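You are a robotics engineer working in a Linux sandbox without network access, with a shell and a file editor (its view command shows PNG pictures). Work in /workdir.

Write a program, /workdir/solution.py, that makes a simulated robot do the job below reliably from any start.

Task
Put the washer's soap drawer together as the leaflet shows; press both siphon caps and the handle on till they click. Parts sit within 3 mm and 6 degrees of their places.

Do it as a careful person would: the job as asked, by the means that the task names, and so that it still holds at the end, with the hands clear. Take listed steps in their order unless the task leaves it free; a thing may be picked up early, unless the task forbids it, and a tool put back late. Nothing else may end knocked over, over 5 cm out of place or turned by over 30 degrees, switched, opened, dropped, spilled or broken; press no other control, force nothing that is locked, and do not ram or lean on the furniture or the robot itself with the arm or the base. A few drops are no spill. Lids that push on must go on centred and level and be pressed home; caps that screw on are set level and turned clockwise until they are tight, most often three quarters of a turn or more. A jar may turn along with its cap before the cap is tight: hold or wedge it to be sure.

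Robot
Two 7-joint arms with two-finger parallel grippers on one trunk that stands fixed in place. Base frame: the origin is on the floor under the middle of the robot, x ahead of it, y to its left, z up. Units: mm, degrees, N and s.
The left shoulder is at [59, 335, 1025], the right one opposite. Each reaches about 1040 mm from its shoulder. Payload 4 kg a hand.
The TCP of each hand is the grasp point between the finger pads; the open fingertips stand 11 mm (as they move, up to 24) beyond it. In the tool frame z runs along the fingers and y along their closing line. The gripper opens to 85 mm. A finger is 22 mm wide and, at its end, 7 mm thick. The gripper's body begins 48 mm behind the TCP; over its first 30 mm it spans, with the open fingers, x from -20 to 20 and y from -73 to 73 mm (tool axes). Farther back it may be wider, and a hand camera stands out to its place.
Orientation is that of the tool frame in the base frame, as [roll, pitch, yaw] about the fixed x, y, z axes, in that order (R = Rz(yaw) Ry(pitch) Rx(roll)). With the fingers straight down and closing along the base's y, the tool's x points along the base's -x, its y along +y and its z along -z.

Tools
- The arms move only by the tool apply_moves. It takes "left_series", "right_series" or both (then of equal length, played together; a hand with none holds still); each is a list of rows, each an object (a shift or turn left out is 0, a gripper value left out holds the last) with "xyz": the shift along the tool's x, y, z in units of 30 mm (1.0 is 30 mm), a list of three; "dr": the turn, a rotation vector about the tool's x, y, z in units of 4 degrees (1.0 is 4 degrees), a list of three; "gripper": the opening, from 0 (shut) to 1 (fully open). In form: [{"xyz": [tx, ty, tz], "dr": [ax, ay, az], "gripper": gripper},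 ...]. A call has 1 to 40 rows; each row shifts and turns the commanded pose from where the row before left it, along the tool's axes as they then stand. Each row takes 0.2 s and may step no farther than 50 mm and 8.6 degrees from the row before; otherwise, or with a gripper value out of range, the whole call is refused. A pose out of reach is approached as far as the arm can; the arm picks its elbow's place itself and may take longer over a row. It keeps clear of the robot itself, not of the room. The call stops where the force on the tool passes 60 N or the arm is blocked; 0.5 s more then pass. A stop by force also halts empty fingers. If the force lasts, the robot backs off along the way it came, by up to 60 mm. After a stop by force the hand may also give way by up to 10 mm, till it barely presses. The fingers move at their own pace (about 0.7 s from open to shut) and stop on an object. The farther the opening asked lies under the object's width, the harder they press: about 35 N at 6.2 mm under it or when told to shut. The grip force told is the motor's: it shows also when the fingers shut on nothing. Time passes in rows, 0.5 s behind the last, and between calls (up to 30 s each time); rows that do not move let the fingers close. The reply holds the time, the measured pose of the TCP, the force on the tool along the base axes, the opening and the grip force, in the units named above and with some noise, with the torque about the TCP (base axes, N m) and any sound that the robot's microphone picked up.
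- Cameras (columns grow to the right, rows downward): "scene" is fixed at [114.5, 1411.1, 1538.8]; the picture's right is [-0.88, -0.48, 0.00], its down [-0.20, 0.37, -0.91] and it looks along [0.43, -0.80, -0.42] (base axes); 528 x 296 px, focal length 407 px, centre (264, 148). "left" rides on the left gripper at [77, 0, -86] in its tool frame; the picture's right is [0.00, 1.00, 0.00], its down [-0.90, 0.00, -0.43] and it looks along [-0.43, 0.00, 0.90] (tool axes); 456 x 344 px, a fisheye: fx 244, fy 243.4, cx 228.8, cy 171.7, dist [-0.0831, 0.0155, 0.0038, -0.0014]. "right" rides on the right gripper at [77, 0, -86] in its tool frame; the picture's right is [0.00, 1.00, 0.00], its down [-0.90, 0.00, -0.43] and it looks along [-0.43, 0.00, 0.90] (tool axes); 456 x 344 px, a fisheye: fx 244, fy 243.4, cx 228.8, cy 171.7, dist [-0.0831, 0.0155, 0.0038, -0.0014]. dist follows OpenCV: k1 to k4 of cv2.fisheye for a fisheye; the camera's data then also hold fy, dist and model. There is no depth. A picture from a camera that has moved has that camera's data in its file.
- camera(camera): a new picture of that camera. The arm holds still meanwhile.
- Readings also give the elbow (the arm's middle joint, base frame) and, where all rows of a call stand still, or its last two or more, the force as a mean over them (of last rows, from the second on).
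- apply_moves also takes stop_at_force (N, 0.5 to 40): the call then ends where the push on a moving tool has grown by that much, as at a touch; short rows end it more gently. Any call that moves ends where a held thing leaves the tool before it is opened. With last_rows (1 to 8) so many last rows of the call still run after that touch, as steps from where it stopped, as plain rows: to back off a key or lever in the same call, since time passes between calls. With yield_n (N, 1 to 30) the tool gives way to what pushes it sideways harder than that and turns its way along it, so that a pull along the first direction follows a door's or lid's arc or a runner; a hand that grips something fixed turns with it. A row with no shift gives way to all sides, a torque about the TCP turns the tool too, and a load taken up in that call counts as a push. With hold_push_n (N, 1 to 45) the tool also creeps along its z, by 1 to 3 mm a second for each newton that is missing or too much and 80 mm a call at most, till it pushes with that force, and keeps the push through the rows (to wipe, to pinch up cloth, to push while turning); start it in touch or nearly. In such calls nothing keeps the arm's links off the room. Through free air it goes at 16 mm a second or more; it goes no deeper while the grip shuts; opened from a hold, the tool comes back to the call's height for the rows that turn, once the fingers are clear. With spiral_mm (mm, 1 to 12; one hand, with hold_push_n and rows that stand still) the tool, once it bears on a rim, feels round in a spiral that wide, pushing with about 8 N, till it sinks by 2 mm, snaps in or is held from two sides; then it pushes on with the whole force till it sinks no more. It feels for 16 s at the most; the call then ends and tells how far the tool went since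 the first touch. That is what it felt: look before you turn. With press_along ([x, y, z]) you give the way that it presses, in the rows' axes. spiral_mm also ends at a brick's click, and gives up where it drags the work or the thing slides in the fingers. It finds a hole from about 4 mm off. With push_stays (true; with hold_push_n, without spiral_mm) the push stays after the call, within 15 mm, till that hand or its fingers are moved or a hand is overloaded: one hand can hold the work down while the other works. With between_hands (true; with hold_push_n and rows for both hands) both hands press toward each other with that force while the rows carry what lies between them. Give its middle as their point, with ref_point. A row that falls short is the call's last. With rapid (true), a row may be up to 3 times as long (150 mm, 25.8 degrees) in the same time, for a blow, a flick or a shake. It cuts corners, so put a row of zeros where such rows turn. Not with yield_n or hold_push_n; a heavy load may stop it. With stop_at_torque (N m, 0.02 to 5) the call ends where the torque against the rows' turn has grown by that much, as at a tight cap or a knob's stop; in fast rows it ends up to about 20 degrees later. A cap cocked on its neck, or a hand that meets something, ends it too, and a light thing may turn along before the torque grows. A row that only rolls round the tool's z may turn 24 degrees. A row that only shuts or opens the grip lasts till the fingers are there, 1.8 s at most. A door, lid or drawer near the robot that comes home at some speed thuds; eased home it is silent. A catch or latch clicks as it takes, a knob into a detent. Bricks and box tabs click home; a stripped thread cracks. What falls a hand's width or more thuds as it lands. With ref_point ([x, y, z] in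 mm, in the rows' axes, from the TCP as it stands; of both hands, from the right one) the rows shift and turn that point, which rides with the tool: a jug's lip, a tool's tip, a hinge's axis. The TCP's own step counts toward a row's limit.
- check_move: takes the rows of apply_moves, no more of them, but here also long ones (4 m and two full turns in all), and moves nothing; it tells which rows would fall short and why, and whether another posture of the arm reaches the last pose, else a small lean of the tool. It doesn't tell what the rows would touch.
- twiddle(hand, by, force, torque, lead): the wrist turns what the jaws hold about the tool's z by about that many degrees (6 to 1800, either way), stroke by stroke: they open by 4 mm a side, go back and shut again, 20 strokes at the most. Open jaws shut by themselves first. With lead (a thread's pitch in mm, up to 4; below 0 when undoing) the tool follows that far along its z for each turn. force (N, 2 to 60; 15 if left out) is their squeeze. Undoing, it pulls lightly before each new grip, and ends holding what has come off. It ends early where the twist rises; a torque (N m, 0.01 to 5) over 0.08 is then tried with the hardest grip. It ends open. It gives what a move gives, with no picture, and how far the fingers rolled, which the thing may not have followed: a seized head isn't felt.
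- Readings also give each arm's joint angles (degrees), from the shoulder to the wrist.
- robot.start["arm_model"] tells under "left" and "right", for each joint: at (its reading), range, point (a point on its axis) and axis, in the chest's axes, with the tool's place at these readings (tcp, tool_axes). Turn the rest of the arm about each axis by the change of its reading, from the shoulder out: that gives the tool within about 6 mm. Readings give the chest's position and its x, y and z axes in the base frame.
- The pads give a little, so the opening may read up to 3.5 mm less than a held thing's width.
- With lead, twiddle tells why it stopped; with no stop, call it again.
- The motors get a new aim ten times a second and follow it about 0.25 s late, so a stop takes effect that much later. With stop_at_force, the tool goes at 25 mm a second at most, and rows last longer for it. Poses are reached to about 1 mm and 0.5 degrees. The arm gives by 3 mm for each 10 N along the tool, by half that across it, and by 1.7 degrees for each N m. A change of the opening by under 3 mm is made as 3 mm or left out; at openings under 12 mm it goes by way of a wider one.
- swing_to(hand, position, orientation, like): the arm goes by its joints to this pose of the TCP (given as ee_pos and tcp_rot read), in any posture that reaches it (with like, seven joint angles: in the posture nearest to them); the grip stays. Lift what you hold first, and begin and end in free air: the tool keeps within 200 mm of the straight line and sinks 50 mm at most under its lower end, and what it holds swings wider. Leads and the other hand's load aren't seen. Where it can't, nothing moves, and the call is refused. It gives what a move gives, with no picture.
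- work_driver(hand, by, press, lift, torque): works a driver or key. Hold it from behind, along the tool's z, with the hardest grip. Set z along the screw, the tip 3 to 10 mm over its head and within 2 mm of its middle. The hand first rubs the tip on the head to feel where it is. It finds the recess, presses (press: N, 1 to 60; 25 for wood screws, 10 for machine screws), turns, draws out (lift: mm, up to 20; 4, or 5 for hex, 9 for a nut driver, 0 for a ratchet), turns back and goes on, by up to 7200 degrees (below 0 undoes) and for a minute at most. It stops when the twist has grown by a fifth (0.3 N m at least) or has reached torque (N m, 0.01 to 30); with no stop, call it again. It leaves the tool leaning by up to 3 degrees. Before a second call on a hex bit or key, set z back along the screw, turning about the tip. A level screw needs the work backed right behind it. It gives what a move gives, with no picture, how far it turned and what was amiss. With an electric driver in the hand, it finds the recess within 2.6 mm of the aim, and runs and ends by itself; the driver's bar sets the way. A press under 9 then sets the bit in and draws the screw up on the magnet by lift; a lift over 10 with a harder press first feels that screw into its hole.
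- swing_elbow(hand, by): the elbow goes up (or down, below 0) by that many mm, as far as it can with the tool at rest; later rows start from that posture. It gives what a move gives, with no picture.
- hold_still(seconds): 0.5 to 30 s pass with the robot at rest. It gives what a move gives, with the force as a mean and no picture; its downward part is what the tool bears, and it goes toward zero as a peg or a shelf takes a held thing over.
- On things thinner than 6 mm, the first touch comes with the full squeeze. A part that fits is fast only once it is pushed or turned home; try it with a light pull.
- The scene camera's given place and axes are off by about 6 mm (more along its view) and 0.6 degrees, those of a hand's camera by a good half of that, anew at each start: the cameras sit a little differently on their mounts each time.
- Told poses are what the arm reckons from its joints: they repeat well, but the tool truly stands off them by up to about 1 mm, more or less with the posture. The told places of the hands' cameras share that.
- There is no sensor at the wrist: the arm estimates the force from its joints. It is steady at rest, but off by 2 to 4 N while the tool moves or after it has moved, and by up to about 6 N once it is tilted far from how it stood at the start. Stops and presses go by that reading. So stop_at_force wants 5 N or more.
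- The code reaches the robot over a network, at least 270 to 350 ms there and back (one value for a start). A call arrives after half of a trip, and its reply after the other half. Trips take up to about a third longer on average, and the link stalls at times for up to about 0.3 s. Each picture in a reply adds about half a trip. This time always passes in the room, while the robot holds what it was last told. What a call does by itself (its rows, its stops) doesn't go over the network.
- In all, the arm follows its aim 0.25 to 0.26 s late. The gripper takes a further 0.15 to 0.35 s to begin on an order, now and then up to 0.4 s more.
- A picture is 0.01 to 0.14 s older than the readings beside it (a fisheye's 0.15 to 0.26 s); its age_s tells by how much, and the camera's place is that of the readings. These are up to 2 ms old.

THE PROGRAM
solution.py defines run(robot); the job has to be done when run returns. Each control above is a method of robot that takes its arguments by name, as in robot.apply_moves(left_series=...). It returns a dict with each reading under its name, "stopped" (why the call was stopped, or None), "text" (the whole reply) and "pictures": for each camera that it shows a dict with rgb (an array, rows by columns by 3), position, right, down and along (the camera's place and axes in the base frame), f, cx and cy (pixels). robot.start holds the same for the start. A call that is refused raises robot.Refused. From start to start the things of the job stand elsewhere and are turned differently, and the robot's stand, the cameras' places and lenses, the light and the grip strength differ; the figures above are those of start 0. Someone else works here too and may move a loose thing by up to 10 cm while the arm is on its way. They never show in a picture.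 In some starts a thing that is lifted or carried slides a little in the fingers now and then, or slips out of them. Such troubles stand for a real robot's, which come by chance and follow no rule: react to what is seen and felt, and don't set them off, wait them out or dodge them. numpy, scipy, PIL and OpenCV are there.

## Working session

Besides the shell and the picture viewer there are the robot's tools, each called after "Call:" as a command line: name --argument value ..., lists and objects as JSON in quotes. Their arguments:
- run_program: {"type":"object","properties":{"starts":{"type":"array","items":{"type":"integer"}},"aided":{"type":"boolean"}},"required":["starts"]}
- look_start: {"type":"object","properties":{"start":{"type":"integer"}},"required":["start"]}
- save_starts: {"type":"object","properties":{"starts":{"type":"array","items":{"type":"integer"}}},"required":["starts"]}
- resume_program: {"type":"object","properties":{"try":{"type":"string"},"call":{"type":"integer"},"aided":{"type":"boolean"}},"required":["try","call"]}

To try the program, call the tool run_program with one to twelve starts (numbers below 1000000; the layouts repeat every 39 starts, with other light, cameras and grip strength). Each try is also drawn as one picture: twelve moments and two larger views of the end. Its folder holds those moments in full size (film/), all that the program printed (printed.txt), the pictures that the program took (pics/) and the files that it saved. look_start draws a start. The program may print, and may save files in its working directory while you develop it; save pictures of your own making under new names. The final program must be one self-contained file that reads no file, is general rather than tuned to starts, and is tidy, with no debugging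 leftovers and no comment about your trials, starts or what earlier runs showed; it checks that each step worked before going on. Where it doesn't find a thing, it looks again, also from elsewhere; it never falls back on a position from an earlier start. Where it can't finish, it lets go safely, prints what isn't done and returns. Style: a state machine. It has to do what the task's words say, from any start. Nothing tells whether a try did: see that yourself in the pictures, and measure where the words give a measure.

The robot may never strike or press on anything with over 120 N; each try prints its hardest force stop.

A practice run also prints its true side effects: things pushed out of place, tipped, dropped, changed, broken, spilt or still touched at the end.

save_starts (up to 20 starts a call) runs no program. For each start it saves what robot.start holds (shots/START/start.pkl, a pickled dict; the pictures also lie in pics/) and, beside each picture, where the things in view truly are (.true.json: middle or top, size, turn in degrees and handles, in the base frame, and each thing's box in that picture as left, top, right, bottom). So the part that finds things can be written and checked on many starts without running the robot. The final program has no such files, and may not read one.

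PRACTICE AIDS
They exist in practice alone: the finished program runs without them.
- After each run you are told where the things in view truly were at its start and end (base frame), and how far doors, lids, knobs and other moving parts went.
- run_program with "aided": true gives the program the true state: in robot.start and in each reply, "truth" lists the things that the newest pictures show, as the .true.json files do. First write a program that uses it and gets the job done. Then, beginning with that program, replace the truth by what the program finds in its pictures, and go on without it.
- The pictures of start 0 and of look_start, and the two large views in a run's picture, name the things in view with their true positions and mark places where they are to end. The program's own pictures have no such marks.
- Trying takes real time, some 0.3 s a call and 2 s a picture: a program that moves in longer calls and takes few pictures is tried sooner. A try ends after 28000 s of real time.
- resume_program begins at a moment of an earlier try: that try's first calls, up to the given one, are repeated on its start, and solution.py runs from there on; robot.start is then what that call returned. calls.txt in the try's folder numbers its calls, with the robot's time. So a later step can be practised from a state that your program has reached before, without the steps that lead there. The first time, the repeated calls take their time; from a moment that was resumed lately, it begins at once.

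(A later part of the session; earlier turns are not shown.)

```bash
cd /workdir; wc -l src/* dev/*.py; cat src/10_head.py src/20_shapes.py
```

```text
    96 src/10_head.py
   260 src/20_shapes.py
   275 src/30_vision.py
   143 src/40_arm.py
   260 src/50_parts.py
   270 src/60_bench.py
    99 src/70_plans.py
   206 src/80_job.py
    42 dev/base.py
     7 dev/build.py
    24 dev/dims.py
    16 dev/e1.py
    39 dev/e2.py
    31 dev/e3.py
     6 dev/ed.py
    19 dev/f1.py
    77 dev/fitlib.py
    62 dev/offline.py
    27 dev/ortho.py
    12 dev/sheet.py
  1609 dev/sol.py
    18 dev/t_board.py
     6 dev/t_cache.py
    12 dev/t_cal.py
    37 dev/t_col.py
    30 dev/t_cover.py
    17 dev/t_crop.py
    10 dev/t_d1.py
    13 dev/t_find.py
    16 dev/t_pads.py
    13 dev/t_pads2.py
     7 dev/t_pads3.py
    13 dev/t_pads4.py
    19 dev/t_pads5.py
    24 dev/t_pads6.py
    27 dev/t_pads7.py
    16 dev/t_plan.py
     6 dev/t_post.py
    23 dev/t_s.py
    72 dev/trace.py
    28 dev/vis.py
    24 dev/x_collect.py
  4011 total
"""Puts the washer's soap drawer together in the order of the leaflet.

Every part is found in the hand cameras' pictures by fitting its drawing to them, and is
measured again in the fingers, just over its place, before it is put in.  A state machine
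(class Job) takes each part through find, take, aim, fit and check.  Units: mm, degrees, N.
"""
import copy
import heapq
import itertools
from collections import namedtuple
from functools import cached_property, lru_cache, partial

import cv2
import numpy as np
from scipy.spatial import cKDTree
from scipy.spatial.distance import cdist
from scipy.spatial.transform import Rotation


class Trouble(Exception):
    """A step did not work out; the state machine looks again."""


# ------------------------------------------------------------------ poses (4 x 4 matrices)

X, Y, Z = np.eye(3)


def unit(vector):
    return vector / (np.linalg.norm(vector, axis=-1, keepdims=True) + 1e-12)


def pose(position=(0, 0, 0), axes=np.eye(3)):
    result = np.eye(4)
    result[:3, :3], result[:3, 3] = axes, position
    return result


def shift(x=0.0, y=0.0, z=0.0):
    return pose((x, y, z))


def turn(axis, degrees, about=np.zeros(3)):
    axes = Rotation.from_rotvec(unit(np.asarray(axis, float)) * degrees, degrees=True).as_matrix()
    return pose(about - axes @ about, axes)


def inverse(frame):
    return pose(-frame[:3, :3].T @ frame[:3, 3], frame[:3, :3].T)


def carry(frame, points):
    return np.asarray(points, float) @ frame[:3, :3].T + frame[:3, 3]


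def nudge(steps):
    """Pose, or poses, of six numbers each: a shift and a rotation vector."""
    steps = np.asarray(steps, float)
    result = np.tile(np.eye(4), steps.shape[:-1] + (1, 1))
    result[..., :3, :3] = Rotation.from_rotvec(steps[..., 3:], degrees=True).as_matrix()
    result[..., :3, 3] = steps[..., :3]
    return result


def offset(origin, frame):
    """The six numbers that lead from one pose to another, in the axes of the first."""
    step = inverse(origin) @ frame
    return np.r_[step[:3, 3], Rotation.from_matrix(step[:3, :3]).as_rotvec(degrees=True)]


def apart(one, other):
    """Distance and angle between two poses."""
    step = offset(one, other)
    return np.linalg.norm(step[:3]), np.linalg.norm(step[3:])


def angle(one, other):
    return np.degrees(np.arccos(np.clip(unit(one) @ unit(other), -1, 1)))


def frame_of(position, z_axis, y_hint):
    z_axis = unit(np.asarray(z_axis, float))
    x_axis = unit(np.cross(y_hint, z_axis))
    return pose(position, np.column_stack([x_axis, np.cross(z_axis, x_axis), z_axis]))


def above(tool, height):
    """A tool pose raised in the plane of its fingers, so that they slide off what they stand round."""
    return pose(unit(Z - tool[2, 1] * tool[:3, 1]) * height) @ tool


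def heading(azimuth, elevation=0.0):
    a, e = np.radians([azimuth, elevation])
    return np.array([np.cos(a) * np.cos(e), np.sin(a) * np.cos(e), np.sin(e)])


# ------------------------------------------------------------------ shapes

def spread(low, high, spacing):
    count = max(1, int(round((high - low) / spacing)))
    return low + (np.arange(count) + 0.5) * (high - low) / count, (high - low) / count


def circle(radius, spacing):
    turns, _ = spread(0, 2 * np.pi, min(spacing / radius, 0.5))
    return np.column_stack([np.cos(turns), np.sin(turns), 0 * turns])


class Shape:
    """Boxes (x0, x1, y0, y1, z0, z1), rods along z (x, y, z0, z1, radius) and the mouths of
    holes (middle, outward normal, radius)."""

    def __init__(self, boxes=(), rods=(), holes=(), spacing=3.0):
        self.boxes = np.sort(np.array(boxes, float).reshape(-1, 3, 2), axis=2)
        self.rods, self.holes, self.spacing = list(rods), list(holes), spacing
        spans = list(self.boxes) + [[(x - r, x + r), (y - r, y + r), (a, b)] for x, y, a, b, r in rods]
        self.low, self.high = np.min(spans, axis=(0, 2)), np.max(spans, axis=(0, 2))
        self.middle = (self.low + self.high) / 2

    def distance(self, points):
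        """Signed distance of points from the surface."""
        best = np.full(len(points), np.inf)
        overs = [np.maximum(box[:, 0] - points, points - box[:, 1]) for box in self.boxes]
        overs += [np.column_stack([np.hypot(points[:, 0] - x, points[:, 1] - y) - r,
                                   np.maximum(a - points[:, 2], points[:, 2] - b)])
                  for x, y, a, b, r in self.rods]
        for over in overs:
            best = np.minimum(best, np.linalg.norm(np.maximum(over, 0), axis=1) + np.minimum(over.max(1), 0))
        return best

    def entry(self, eye, rays, grown=0.0):
        """How far each ray from the eye runs before it enters the shape."""
        def slabs(low, high, reciprocal):
            first, second = (low - grown - eye) * reciprocal, (high + grown - eye) * reciprocal
            return np.minimum(first, second), np.maximum(first, second)

        result = np.full(len(rays), np.inf)
        reciprocal = 1 / np.where(np.abs(rays) < 1e-9, 1e-9, rays)
        near, far = slabs(self.low, self.high, reciprocal)
        close = np.flatnonzero((near.max(1) < far.min(1)) & (far.min(1) > 0))
        rays, reciprocal, best = rays[close], reciprocal[close], result[close]
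        spans = []
        for box in self.boxes:
            near, far = slabs(box[:, 0], box[:, 1], reciprocal)
            spans.append((near.max(1), far.min(1)))
        for x, y, a, b, r in self.rods:
            near, far = slabs(np.full(3, a), np.full(3, b), reciprocal)
            start, square = eye[:2] - (x, y), (rays[:, :2] ** 2).sum(1) + 1e-12
            mid = -(rays[:, :2] @ start) / square
            half = np.sqrt(np.maximum(mid ** 2 - (start @ start - (r + grown) ** 2) / square, 0))
            spans.append((np.maximum(near[:, 2], mid - half), np.minimum(far[:, 2], mid + half)))
        for near, far in spans:
            best = np.where((near < far) & (near > 0), np.minimum(best, near), best)
        result[close] = best
        return result

    @cached_property
    def skin(self):
        """Points on the surface, and their normals scaled by the area each stands for."""
        points, normals = [], []
        for box, axis, side in itertools.product(self.boxes, range(3), (0, 1)):
            lines = [([box[k, side]], 1.0) if k == axis else spread(*box[k], self.spacing) for k in range(3)]
            points.append(np.array(list(itertools.product(*[line for line, _ in lines]))))
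            area = np.prod([step for _, step in lines])
            normals.append(np.tile(np.eye(3)[axis] * (2 * side - 1) * area, (len(points[-1]), 1)))
        for x, y, a, b, r in self.rods:
            heights, step = spread(a, b, self.spacing)
            ring = circle(r, self.spacing)
            points += [ring * r + (x, y, z) for z in heights]
            normals += [ring * 2 * np.pi * r / len(ring) * step] * len(heights)
            radii, step = spread(0, r, self.spacing)
            for radius, (z, sign) in itertools.product(radii, ((a, -1), (b, 1))):
                ring = circle(radius, self.spacing)
                points.append(ring * radius + (x, y, z))
                normals.append(np.tile(Z * sign * 2 * np.pi * radius / len(ring) * step, (len(ring), 1)))
        points, normals = np.vstack(points), np.vstack(normals)
        keep = self.distance(points + 0.1 * unit(normals)) > 0.05
        return points[keep], normals[keep]

    @cached_property
    def creases(self):
        """Points on the sharp outer edges, with the normals of the faces that meet there."""
        found = []
        for box, axis, i, j in itertools.product(self.boxes, range(3), (0, 1), (0, 1)):
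            a, b = (axis + 1) % 3, (axis + 2) % 3
            line, _ = spread(*box[axis], self.spacing * 0.7)
            points = np.zeros((len(line), 3))
            points[:, axis], points[:, a], points[:, b] = line, box[a, i], box[b, j]
            found.append(np.broadcast_arrays(points, np.eye(3)[a] * (2 * i - 1), np.eye(3)[b] * (2 * j - 1)))
        for x, y, a, b, r in self.rods:
            ring = circle(r, self.spacing * 0.5)
            found += [np.broadcast_arrays(ring * r + (x, y, z), ring, Z * sign) for z, sign in ((a, -1), (b, 1))]
        points, first, second = (np.vstack(column) for column in zip(*found))
        keep = np.all([self.distance(points + 0.2 * side) > 0.05
                       for side in (first + second, first - second, second - first)], axis=0)
        found = [(points[keep], first[keep], second[keep])]
        for middle, normal, r in self.holes:
            ring = circle(r, self.spacing * 0.5) @ frame_of(middle, normal, (1, 2, 3))[:3, :3].T
            found.append(np.broadcast_arrays(ring * r + middle, -ring, np.asarray(normal, float)))
        return [np.vstack(column) for column in zip(*found)]

    @cached_property
    def hull(self):
        """Points that stand for the shape when it is kept clear of other things."""
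        return np.vstack([self.skin[0], self.creases[0]])

    def edges(self, eye):
        """Edge points that face the eye, their directions, and which lie on the outline."""
        points, first, second = self.creases
        facing = [((eye - points) * normal).sum(1) > 0 for normal in (first, second)]
        keep = facing[0] | facing[1]
        found = [(points[keep], np.cross(first, second)[keep], (facing[0] ^ facing[1])[keep])]
        for x, y, a, b, r in self.rods:
            toward = np.r_[eye[:2] - (x, y), 0]
            share = min(r / (np.linalg.norm(toward) + 1e-9), 1.0)
            heights, _ = spread(a, b, self.spacing * 0.5)
            for sign in (-1, 1):
                normal = unit(toward) * share + np.cross(Z, unit(toward)) * sign * np.sqrt(1 - share ** 2)
                line = normal * r + (x, y, 0) + heights[:, None] * Z
                line = line[self.distance(line + 0.2 * normal) > 0.05]
                found.append((line, np.tile(Z, (len(line), 1)), np.ones(len(line), bool)))
        return [np.concatenate(column) for column in zip(*found)]


class Lines:
    """Straight edges (x0, x1, y0, y1, z0, z1) that hide nothing."""

    def __init__(self, spans):
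        ends = np.array(spans, float).reshape(-1, 1, 3, 2)
        self.points = (ends[..., 0] + (ends[..., 1] - ends[..., 0]) * np.linspace(0.15, 0.85, 12)[:, None]).reshape(-1, 3)
        self.ways = unit(ends[:, 0, :, 1] - ends[:, 0, :, 0]).repeat(12, axis=0)

    def entry(self, eye, rays, grown=0.0):
        return np.full(len(rays), np.inf)

    def edges(self, eye):
        return self.points, self.ways, np.ones(len(self.points), bool)


class Body:
    """A shape at a place in the base frame."""

    def __init__(self, shape, place, colour=None):
        self.shape, self.pose, self.colour = shape, place, colour

    @property
    def middle(self):
        return carry(self.pose, self.shape.middle)

    def entry(self, eye, rays, grown=0.0):
        return self.shape.entry(carry(inverse(self.pose), eye), rays @ self.pose[:3, :3], grown)


def clearance(points, bodies, enough=12.0):
    """The least distance from the points to the bodies, told up to 'enough'."""
    least = enough
    for body in bodies:
        local = carry(inverse(body.pose), points)
        local = local[((local > body.shape.low - least) & (local < body.shape.high + least)).all(1)]
        if len(local):
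            least = min(least, body.shape.distance(local).min())
    return least


def mirrored(boxes, axis):
    boxes = np.array(boxes, float).reshape(-1, 3, 2)
    twins = boxes.copy()
    twins[:, axis] *= -1
    return [box.ravel() for box in np.vstack([boxes, twins])]


def cheeks(x, y, length, inner, outer, height, along=0):
    """Two blocks with a gap between them that runs along x (0) or y (1)."""
    spans = [[(-length / 2, length / 2), (side * inner, side * outer)] for side in (-1, 1)]
    return [(*np.add(span[along], x), *np.add(span[1 - along], y), *height) for span in spans]


# ------------------------------------------------------------------ the drawings of the kit
# The board's frame lies in the middle of its top, with the leaflet toward +x and the drawer's
# front toward +y.  The frames of the parts lie in the middle of their feet.

NEAR_SLOTS, FAR_SLOTS, ROW = (20, -50), (40, -85), 34
POSTS = ((-ROW, 50), (-ROW, -15))
FLOOR, RIM, POST_TOP = 4.0, 56.0, 30.0
CAP_LENGTH, CAP_RADIUS = 38.0, 11.0
HOLE_HEIGHT, PEG_LENGTH = 46.0, 7.0
PLATE_RACKS = ((-15, -290), (85, -210), (-15, -210), (85, -290))

BOARD = Shape([(-140, 140, -340, 340, -10, 0)], spacing=6)
TABLE = Shape([(-155, 480, -385, 385, -40, -10)], spacing=20)
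SURROUNDS = Shape(mirrored([(-155, 900, 530, 900, -40, 170)], 1), spacing=100)
RACKS = Shape(
    [box for x, y in PLATE_RACKS for box in cheeks(x, y, 40, 2.5, 8.5, (0, 12))]
    + [box for y in (-35, 65) for box in cheeks(-100, y, 30, 2.5, 8.5, (0, 12), along=1)]
    + [box for x in (-15, 115) for box in cheeks(x, 304, 24, 4.5, 10.5, (0, 14))]
    + [box for y in (-90, 50) for box in cheeks(55, y, 40, 70.5, 76.5, (0, 12), along=1)]
    + [(25, 85, -146.5, -140.5, 0, 12), (13, 107, 198, 222, 0, 10)])
LEAFLET = Shape([(0, 4, -210, 210, 0, 305)], spacing=8)
LEAFLET_STANDS = shift(163, 0, -10) @ turn(Y, 30)
SHELL = Shape(
    mirrored([(66, 70, -120, 120, 0, RIM)], 0) + mirrored([(-70, 70, 116, 120, 0, RIM)], 1)
    + [(-70, 70, -120, 120, 0, FLOOR), (-35, 35, 120, 124.5, 0, 54), (-45, 45, 124.5, 128, 0, 54),
       (-51, 51, 120, 128, 0, 4)]
    + [box for y in NEAR_SLOTS for box in cheeks(-63, y, 6, 2.5, 5.5, (FLOOR, 48))]
    + [box for y in FAR_SLOTS for box in cheeks(63, y, 6, 2.5, 5.5, (FLOOR, 48))]
    + [box for y in (-113, 113) for box in cheeks(0, y, 6, 2.5, 5.5, (FLOOR, 48), along=1)],
    rods=[(x, y, FLOOR, POST_TOP, 4.2) for x, y in POSTS])
SHELL_STANDS = shift(55, -20)
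CAP = Shape(rods=[(0, 0, 0, CAP_LENGTH, CAP_RADIUS)])
LONG_DIVIDER = Shape(
    [(-115.5, 115.5, -2, 2, 0, 52), (-33, 3, -2, 2, 52, 70)]
    + [box for x in NEAR_SLOTS for box in cheeks(x, 5, 6, 2.5, 5.5, (2, 45), along=1)]
    + [box for x in FAR_SLOTS for box in cheeks(x, -5, 6, 2.5, 5.5, (2, 45), along=1)])
TAB = (-12.5, 12.5, -2, 2, 48, 68)
PLATE = Shape([(-31.3, 31.3, -2, 2, 0, 48), TAB], spacing=2.5)
SIEVE = Shape([(-31.3, 31.3, -2, 2, 0, 7), TAB, (-31.3, 31.3, -2, 2, 41, 48)] + mirrored([(23.5, 31.3, -2, 2, 7, 41)], 0),
              spacing=2.5)
COVER = Shape([(-47, 47, -35, 35, 6, 9), (-29, -4, -5, 5, 9, 25), (-42, -39, -30, 30, 0, 6), (41, 44, -30, 30, 0, 6)],
              holes=[((23, 0, 9), Z, 16)])
PANEL = Shape(
    [(-80, 80, -4, 4, 0, 80)] + mirrored([(45.5, 51, -12, -4, 4, 52), (38, 51, -12, -8.5, 4, 52)], 0),
    holes=[((x, 4, HOLE_HEIGHT), Y, 3.5) for x in (-35, 35)])
HANDLE = Shape([(-50, 50, -8, 8, 23, 35)], spacing=2.5,
               rods=[rod for x in (-35, 35) for rod in ((x, 0, PEG_LENGTH, 23, 7), (x, 0, 0, PEG_LENGTH, 3))])


# ------------------------------------------------------------------ the hand, in its tool frame

FULL_OPENING = 85.0
EYE = pose((77, 0, -86), np.column_stack([Y, heading(180, -25.5), heading(180, 64.5)]))
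OPEN_PADS = Lines(mirrored([(-11.1, 8.4, 42.7, 42.7, 10.2, 10.2), (-11.1, -11.1, 42.7, 42.7, -25, 10.2),
                            (8.4, 8.4, 42.8, 51.3, 10.2, 10.2), (8.4, 8.4, 45.9, 45.9, -25, 10.2)], 1))


def fingertip(opening):
    """How far the fingertips stand beyond the TCP."""
    return np.sqrt(57.0 ** 2 - (opening / 2 - 6.5) ** 2) - 33.0


@lru_cache(maxsize=None)
def hand_shape(opening):
    half, tip = opening / 2, fingertip(opening)
    knuckle, crank = np.array([half + 25, tip - 50]), np.array([56 + opening / 7, -64 - opening * 0.28])
    boxes = [(-11, 11, half, half + 7.5, tip - 37.5, tip), (-8, 8, half, half + 14, tip - 38, tip - 5),
             (-14, 14, half + 2, half + 17, tip - 50, tip - 37), (-14, 14, half + 2, half + 26, tip - 55, tip - 42)]
    for share in np.linspace(0, 1, 6):
        y, z = knuckle + (crank - knuckle) * share
        boxes.append((-14, 14, y - 7, y + 7, z - 7, z + 7))
        y, z = (half + 10) * (1 - share) + 13 * share, (tip - 55) * (1 - share) - 80 * share
        boxes.append((-19, 19, y - 7, y + 7, z - 7, z + 7))
    return Shape(mirrored(boxes, 1) + [(-20, 20, -28, 28, -70, -48), (-20, 20, -44, 44, -100, -62),
                                       (-59, -30, -16, 16, -122, -79), (62, 99, -17, 17, -115, -79),
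                                       (35, 65, -17, 17, -126, -100), (35, 84, -47, 47, -168, -141)],
                 rods=[(0, 0, -320, -98, 42)], spacing=6)
```

```bash
cd /workdir; cat src/30_vision.py
```

```text
# ------------------------------------------------------------------ pictures

STEADY_VIEW = np.array([0.35, 0.35, 0.35, 0.08, 0.08, 0.08])
LOOSE_MOUNT = np.array([3.0, 3.0, 6.0, 0.4, 0.4, 0.4])


def sample(image, pixels, method=cv2.INTER_LINEAR):
    """Values of an image at a two-dimensional array of pixels."""
    pixels = pixels.astype(np.float32)
    return cv2.remap(image, pixels[..., 0], pixels[..., 1], method)


def in_sight(eye, points, bodies, grown=-0.1):
    """Which of the points have none of the bodies between them and the eye."""
    rays, reach = unit(points - eye), np.linalg.norm(points - eye, axis=1)
    seen = np.ones(len(points), bool)
    for body in bodies:
        seen[seen] = body.entry(eye, rays[seen], grown) > reach[seen] - 0.5
    return seen


class View:
    """A hand camera's picture, the place it was taken from, and the hands that hide part of it."""

    def __init__(self, picture, arm, tool, hands, steady=STEADY_VIEW):
        self.picture, self.rgb = picture, np.asarray(picture["rgb"], np.float32)
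        self.focal = np.array([picture["f"], picture.get("fy", picture["f"])])
        self.centre = np.array([picture["cx"], picture["cy"]])
        self.lens = np.r_[np.asarray(picture["dist"], float)[::-1], 1.0]
        self.arm, self.told, self.hands = arm, tool @ EYE, hands
        self.drift, self.steady = np.zeros(6), steady

    @property
    def pose(self):
        return self.told @ nudge(self.arm.mount + self.drift)

    @property
    def eye(self):
        return self.pose[:3, 3]

    def project(self, points):
        local = carry(inverse(self.pose), points)
        across = np.hypot(local[..., 0], local[..., 1]) + 1e-9
        theta = np.minimum(np.arctan2(across, local[..., 2]), 1.5)
        scale = theta * np.polyval(self.lens, theta ** 2) / across
        return self.centre + self.focal * local[..., :2] * scale[..., None]

    def rays(self, pixels):
        flat = (pixels - self.centre) / self.focal
        radius = np.linalg.norm(flat, axis=-1, keepdims=True) + 1e-9
        theta = radius
        for _ in range(8):
            theta = radius / np.polyval(self.lens, theta ** 2)
        return np.concatenate([flat / radius * np.sin(theta), np.cos(theta)], axis=-1) @ self.pose[:3, :3].T

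    def framed(self, pixels, border=4):
        size = np.array(self.rgb.shape[1::-1])
        return (((pixels > border) & (pixels < size - 1 - border)).all(-1)
                & (np.linalg.norm((pixels - self.centre) / self.focal, axis=-1) < 0.95))

    def sees(self, points, bodies):
        """Which of the points lie in the picture with nothing in front of them."""
        seen = self.framed(self.project(points))
        seen[seen] = in_sight(self.eye, points[seen], self.hands, 1.5)
        seen[seen] = in_sight(self.eye, points[seen], bodies)
        return seen

    @cached_property
    def grid(self):
        """Every second pixel of every second row."""
        rows, columns = self.rgb.shape[:2]
        return np.stack(np.meshgrid(np.arange(0.5, columns, 2), np.arange(0.5, rows, 2)), axis=-1)

    def covered(self, bodies, grown):
        """Mask of the pixels in which these bodies stand."""
        rays, mask = self.rays(self.grid).reshape(-1, 3), np.zeros(self.grid.shape[:2], bool)
        for body in bodies:
            mask |= np.isfinite(body.entry(self.eye, rays, grown)).reshape(mask.shape)
        return mask.repeat(2, 0).repeat(2, 1)

    @cached_property
    def blind(self):
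        return self.covered(self.hands, 1.0) | ~self.framed(self.grid, 0).repeat(2, 0).repeat(2, 1)

    def likeness(self, colour):
        """For each pixel, from -1 to 1, whether it has this colour."""
        rgb = cv2.GaussianBlur(self.rgb, (0, 0), 0.6) / self.arm.white
        light = rgb.mean(2)
        red, green, blue = np.moveaxis(rgb / (3 * light[..., None] + 0.06), 2, 0)
        greenish, reddish = green - (red + blue) / 2, red - blue
        margins = {
            "wood": ((reddish - 0.1) / 0.04, (light - 0.2) / 0.05),
            "blue": ((-reddish - 0.13) / 0.08,),
            "green": ((greenish - 0.1) / 0.03, (green - red - 0.04) / 0.03),
            "orange": ((reddish - 0.37) / 0.05, (red - green - 0.18) / 0.04, (light - 0.15) / 0.04),
            "black": ((0.25 - light) / 0.07,),
            "grey": ((0.1 - np.abs(reddish)) / 0.04, (0.02 - greenish) / 0.012, (light - 0.16) / 0.05),
        }[colour]
        return np.clip(np.min(margins, axis=0), -1, 1).astype(np.float32)

    def evidence(self, colour, table, known):
        """The likeness over the table, left open where a known body may hide a thing or pass for it."""
        alike = [body for body in known if body.colour in (colour, "any")]
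        result = cv2.morphologyEx(self.likeness(colour), cv2.MORPH_CLOSE, np.ones((3, 3)), iterations=2)
        result[self.covered([body for body in known if body not in alike], 0.5) & (result < 0)] = 0
        result[~self.covered([table], 12.0) & (result > 0)] = 0
        result[self.blind | self.covered(alike, 2.0)] = 0
        return result

    def edges(self, body, bodies):
        """The edge points of a body that this picture can show, and their normals in it."""
        points, ways, outline = body.shape.edges(carry(inverse(body.pose), self.eye))
        world = carry(body.pose, points)
        seen = self.sees(world, bodies) & (np.linalg.norm(world - self.eye, axis=1) < 520)
        pixels = self.project(world)
        along = self.project(carry(body.pose, points + 0.5 * ways)) - pixels
        if (seen & outline).any():
            seen &= outline | (cKDTree(pixels[seen & outline]).query(pixels)[0] > 3.5)
        seen &= np.linalg.norm(along, axis=1) > 0.1
        return points[seen], unit(along[seen])[:, ::-1] * (-1, 1)

    def nearest_edges(self, pixels, normals, reach):
        """Along each normal: how far off the likeliest edge lies, and how strong it is."""
        steps = np.arange(-reach - 1, reach + 1.01, 0.25)
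        line = pixels[:, None] + normals[:, None] * steps[:, None]
        beside = (normals[:, ::-1] * (-1, 1))[:, None]
        profile = sum(sample(self.rgb, line + side * beside, cv2.INTER_CUBIC) for side in (-1, 0, 1)) / 3
        slope = np.linalg.norm(profile[:, 4:] - profile[:, :-4], axis=2) / np.sqrt(3)
        before, middle, after, steps = slope[:, :-2], slope[:, 1:-1], slope[:, 2:], steps[3:-3]
        merit = np.where((middle >= before) & (middle > after), middle * np.exp(-(steps / reach) ** 2), 0)
        best = np.arange(len(pixels)), merit.argmax(1)
        curve = np.minimum(before[best] - 2 * middle[best] + after[best], -1e-6)
        distance = steps[best[1]] + np.clip(0.125 * (before[best] - after[best]) / curve, -0.25, 0.25)
        return distance, np.where(merit[best] > 0, middle[best], 0)


def view_of_pads(views):
    """The mean of one camera's pictures, in which only its open fingers stay sharp, in the tool's frame."""
    picture = dict(views[0].picture, rgb=np.mean([view.rgb for view in views], axis=0))
    return View(picture, views[0].arm, np.eye(4), [], STEADY_VIEW / 20)


def silhouette(view, colour):
    """A view in which the only edges are the borders of one colour."""
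    twin = copy.copy(view)
    twin.rgb = np.repeat(cv2.GaussianBlur(view.likeness(colour), (0, 0), 1.0)[..., None] * 60, 3, axis=2)
    return twin


def fit_edges(views, free, fixed, others=(), reaches=(4, 3, 2, 1.5, 1.5), mounts=False):
    """Moves the free bodies ({body: how far it may be off, along and about its axes}) and the
    cameras until the edges of the free and the fixed bodies lie on those in the pictures."""
    arms = list({view.arm.name: view.arm for view in views}.values()) if mounts else []
    owners = list(free) + list(views) + arms
    column = {owner: slice(6 * i, 6 * i + 6) for i, owner in enumerate(owners)}
    spreads = np.concatenate(list(free.values()) + [view.steady for view in views] + [LOOSE_MOUNT] * len(arms))
    state = np.concatenate([np.zeros(6)] * len(free) + [view.drift for view in views] + [arm.mount for arm in arms])
    starts = {body: body.pose @ pose(body.shape.middle) for body in free}
    bodies = list(free) + list(fixed)

    def leverage(frame, points, gradient):
        return np.hstack([gradient @ frame[:3, :3],
                          np.radians(np.cross(points - frame[:3, 3], gradient) @ frame[:3, :3])])

    for round_, reach in enumerate(reaches):
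        if round_ % 2 == 0:
            edges = [(view, body, *view.edges(body, bodies + list(others))) for view in views for body in bodies]
        matches = []
        for view, body, points, normals in edges:
            if len(points):
                pixels = view.project(carry(body.pose, points))
                distance, strength = view.nearest_edges(pixels, normals, reach)
                matches.append((view, body, points, normals, pixels + normals * distance[:, None],
                                np.clip((strength - 3) / 15, 0, 1)))
        for _ in range(3):
            normal, pull = np.diag(spreads ** -2.0), -state * spreads ** -2.0
            for view, body, points, normals, targets, trust in matches:
                world = carry(body.pose, points)
                pixels = view.project(world[None] + np.vstack([np.zeros(3), np.eye(3) * 0.1])[:, None])
                miss = ((targets - pixels[0]) * normals).sum(1)
                gradient = ((pixels[1:] - pixels[0]) * normals).sum(2).T / 0.1
                rows = np.zeros((len(points), len(state)))
                rows[:, column[view]] = -leverage(view.pose, world, gradient)
                if mounts:
                    rows[:, column[view.arm]] = rows[:, column[view]]
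                if body in free:
                    rows[:, column[body]] = leverage(pose(body.middle, starts[body][:3, :3]), world, gradient)
                weight = 2 * trust / (1 + (miss / max(0.4, reach / 3)) ** 2) ** 2
                normal += rows.T @ (rows * weight[:, None])
                pull += rows.T @ (weight * miss)
            state = state + np.linalg.solve(normal, pull)
            for body in free:
                body.pose = starts[body] @ nudge(state[column[body]]) @ pose(-body.shape.middle)
            for view in views:
                view.drift = state[column[view]]
            for arm in arms:
                arm.mount = state[column[arm]]


def support(views, body, others):
    """The share of a body's edges that the pictures bear out, and how many were in sight."""
    hits = []
    for view in views:
        points, normals = view.edges(body, [body] + list(others))
        if len(points):
            distance, strength = view.nearest_edges(view.project(carry(body.pose, points)), normals, 2)
            hits.extend((np.abs(distance) < 0.8) & (strength > 4))
    return (np.mean(hits) if hits else 0.0), len(hits)


def coverage(views, maps, shape, poses):
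    """For each pose, how well the shape covers its colour in the pictures (1 at best)."""
    points, normals = shape.skin
    every = max(1, len(points) // 350)
    picks = np.random.default_rng(0).permutation(len(points))[::every]
    world = points[picks] @ poses[:, :3, :3].transpose(0, 2, 1) + poses[:, None, :3, 3]
    normals = normals[picks] @ poses[:, :3, :3].transpose(0, 2, 1)
    gained, usual = 0.0, 0.0
    for view, evidence in zip(views, maps):
        toward = view.eye - world
        area = np.maximum((toward * normals).sum(2), 0) / np.linalg.norm(toward, axis=2) ** 3
        gained = gained + (area * sample(evidence, view.project(world))).sum(1)
        usual = usual + area.sum(1)
    return gained / usual.mean()


def climb(merit, start, spreads, middle, rounds=6, count=80, settle=lambda poses: poses):
    """Random search for the pose of most merit near a start, by shifts along the base's axes and turns about 'middle'."""
    random, best = np.random.default_rng(1), start
    for round_ in range(rounds):
        steps = random.normal(size=(count, 6)) * np.asarray(spreads, float) * 0.7 ** round_
        steps[0] = 0
        pivot = pose(carry(best, middle))
        poses = settle(pivot @ nudge(steps) @ inverse(pivot) @ best)
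        best = poses[merit(poses).argmax()]
    return best


def find_mount(view, pads):
    """Sets where a camera sits on its hand, by its picture of the finger pads."""
    tries = []
    for guess in itertools.product((-4, 0, 4), (-5, 0, 5), (-12, -6, 0, 6, 12)):
        view.arm.mount = np.r_[guess, 0.0, 0.0, 0.0]
        fit_edges([view], {}, [pads], reaches=(6, 4, 2), mounts=True)
        tries.append((support([view], pads, [])[0], view.arm.mount))
    view.arm.mount = max(tries, key=lambda found: found[0])[1]


def overhead(view, image, frame, xs, ys):
    """An image as it falls on the plane z = 0 of a frame; its rows run along x."""
    grid = np.stack(np.meshgrid(xs, ys, [0.0], indexing="ij"), axis=-1)[:, :, 0]
    return sample(image, view.project(carry(frame, grid)))


def find_board(views):
    """The board's rough pose: wood of its size, with the pale shell at its place on it."""
    cell = 8.0
    xs, ys = np.arange(0, 1100, cell), np.arange(-900, 900, cell)
    maps = [np.where(view.blind, 0, view.likeness("wood")).astype(np.float32) for view in views]
    across, along = np.meshgrid(np.arange(-36, 37) * cell, np.arange(-54, 55) * cell, indexing="ij")
    best = (-1.0, None)
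    for height in np.arange(650, 851, 10.0):
        plan = sum(overhead(view, wood, shift(z=height), xs, ys) for view, wood in zip(views, maps))
        for yaw in range(-24, 25, 3):
            x, y, _ = np.moveaxis(carry(turn(Z, -yaw), np.stack([across, along, 0 * along], -1)), -1, 0)
            beyond = np.maximum(np.abs(x) - BOARD.high[0], np.abs(y) - BOARD.high[1])
            pattern = np.where(beyond < -30, 0.2, np.where(beyond < 0, 1.0, np.where(beyond < 30, -1.0, 0.0)))
            pattern[(np.abs(x - SHELL_STANDS[0, 3]) < 60) & (np.abs(y - SHELL_STANDS[1, 3]) < 110)] = -0.5
            match = cv2.matchTemplate(plan, pattern.astype(np.float32), cv2.TM_CCORR) / np.abs(pattern).sum()
            row, column = np.unravel_index(match.argmax(), match.shape)
            if match.max() > best[0]:
                best = match.max(), shift(xs[row + 36], ys[column + 54], height) @ turn(Z, yaw)
    return best[1] if best[0] > 0.3 else None
```

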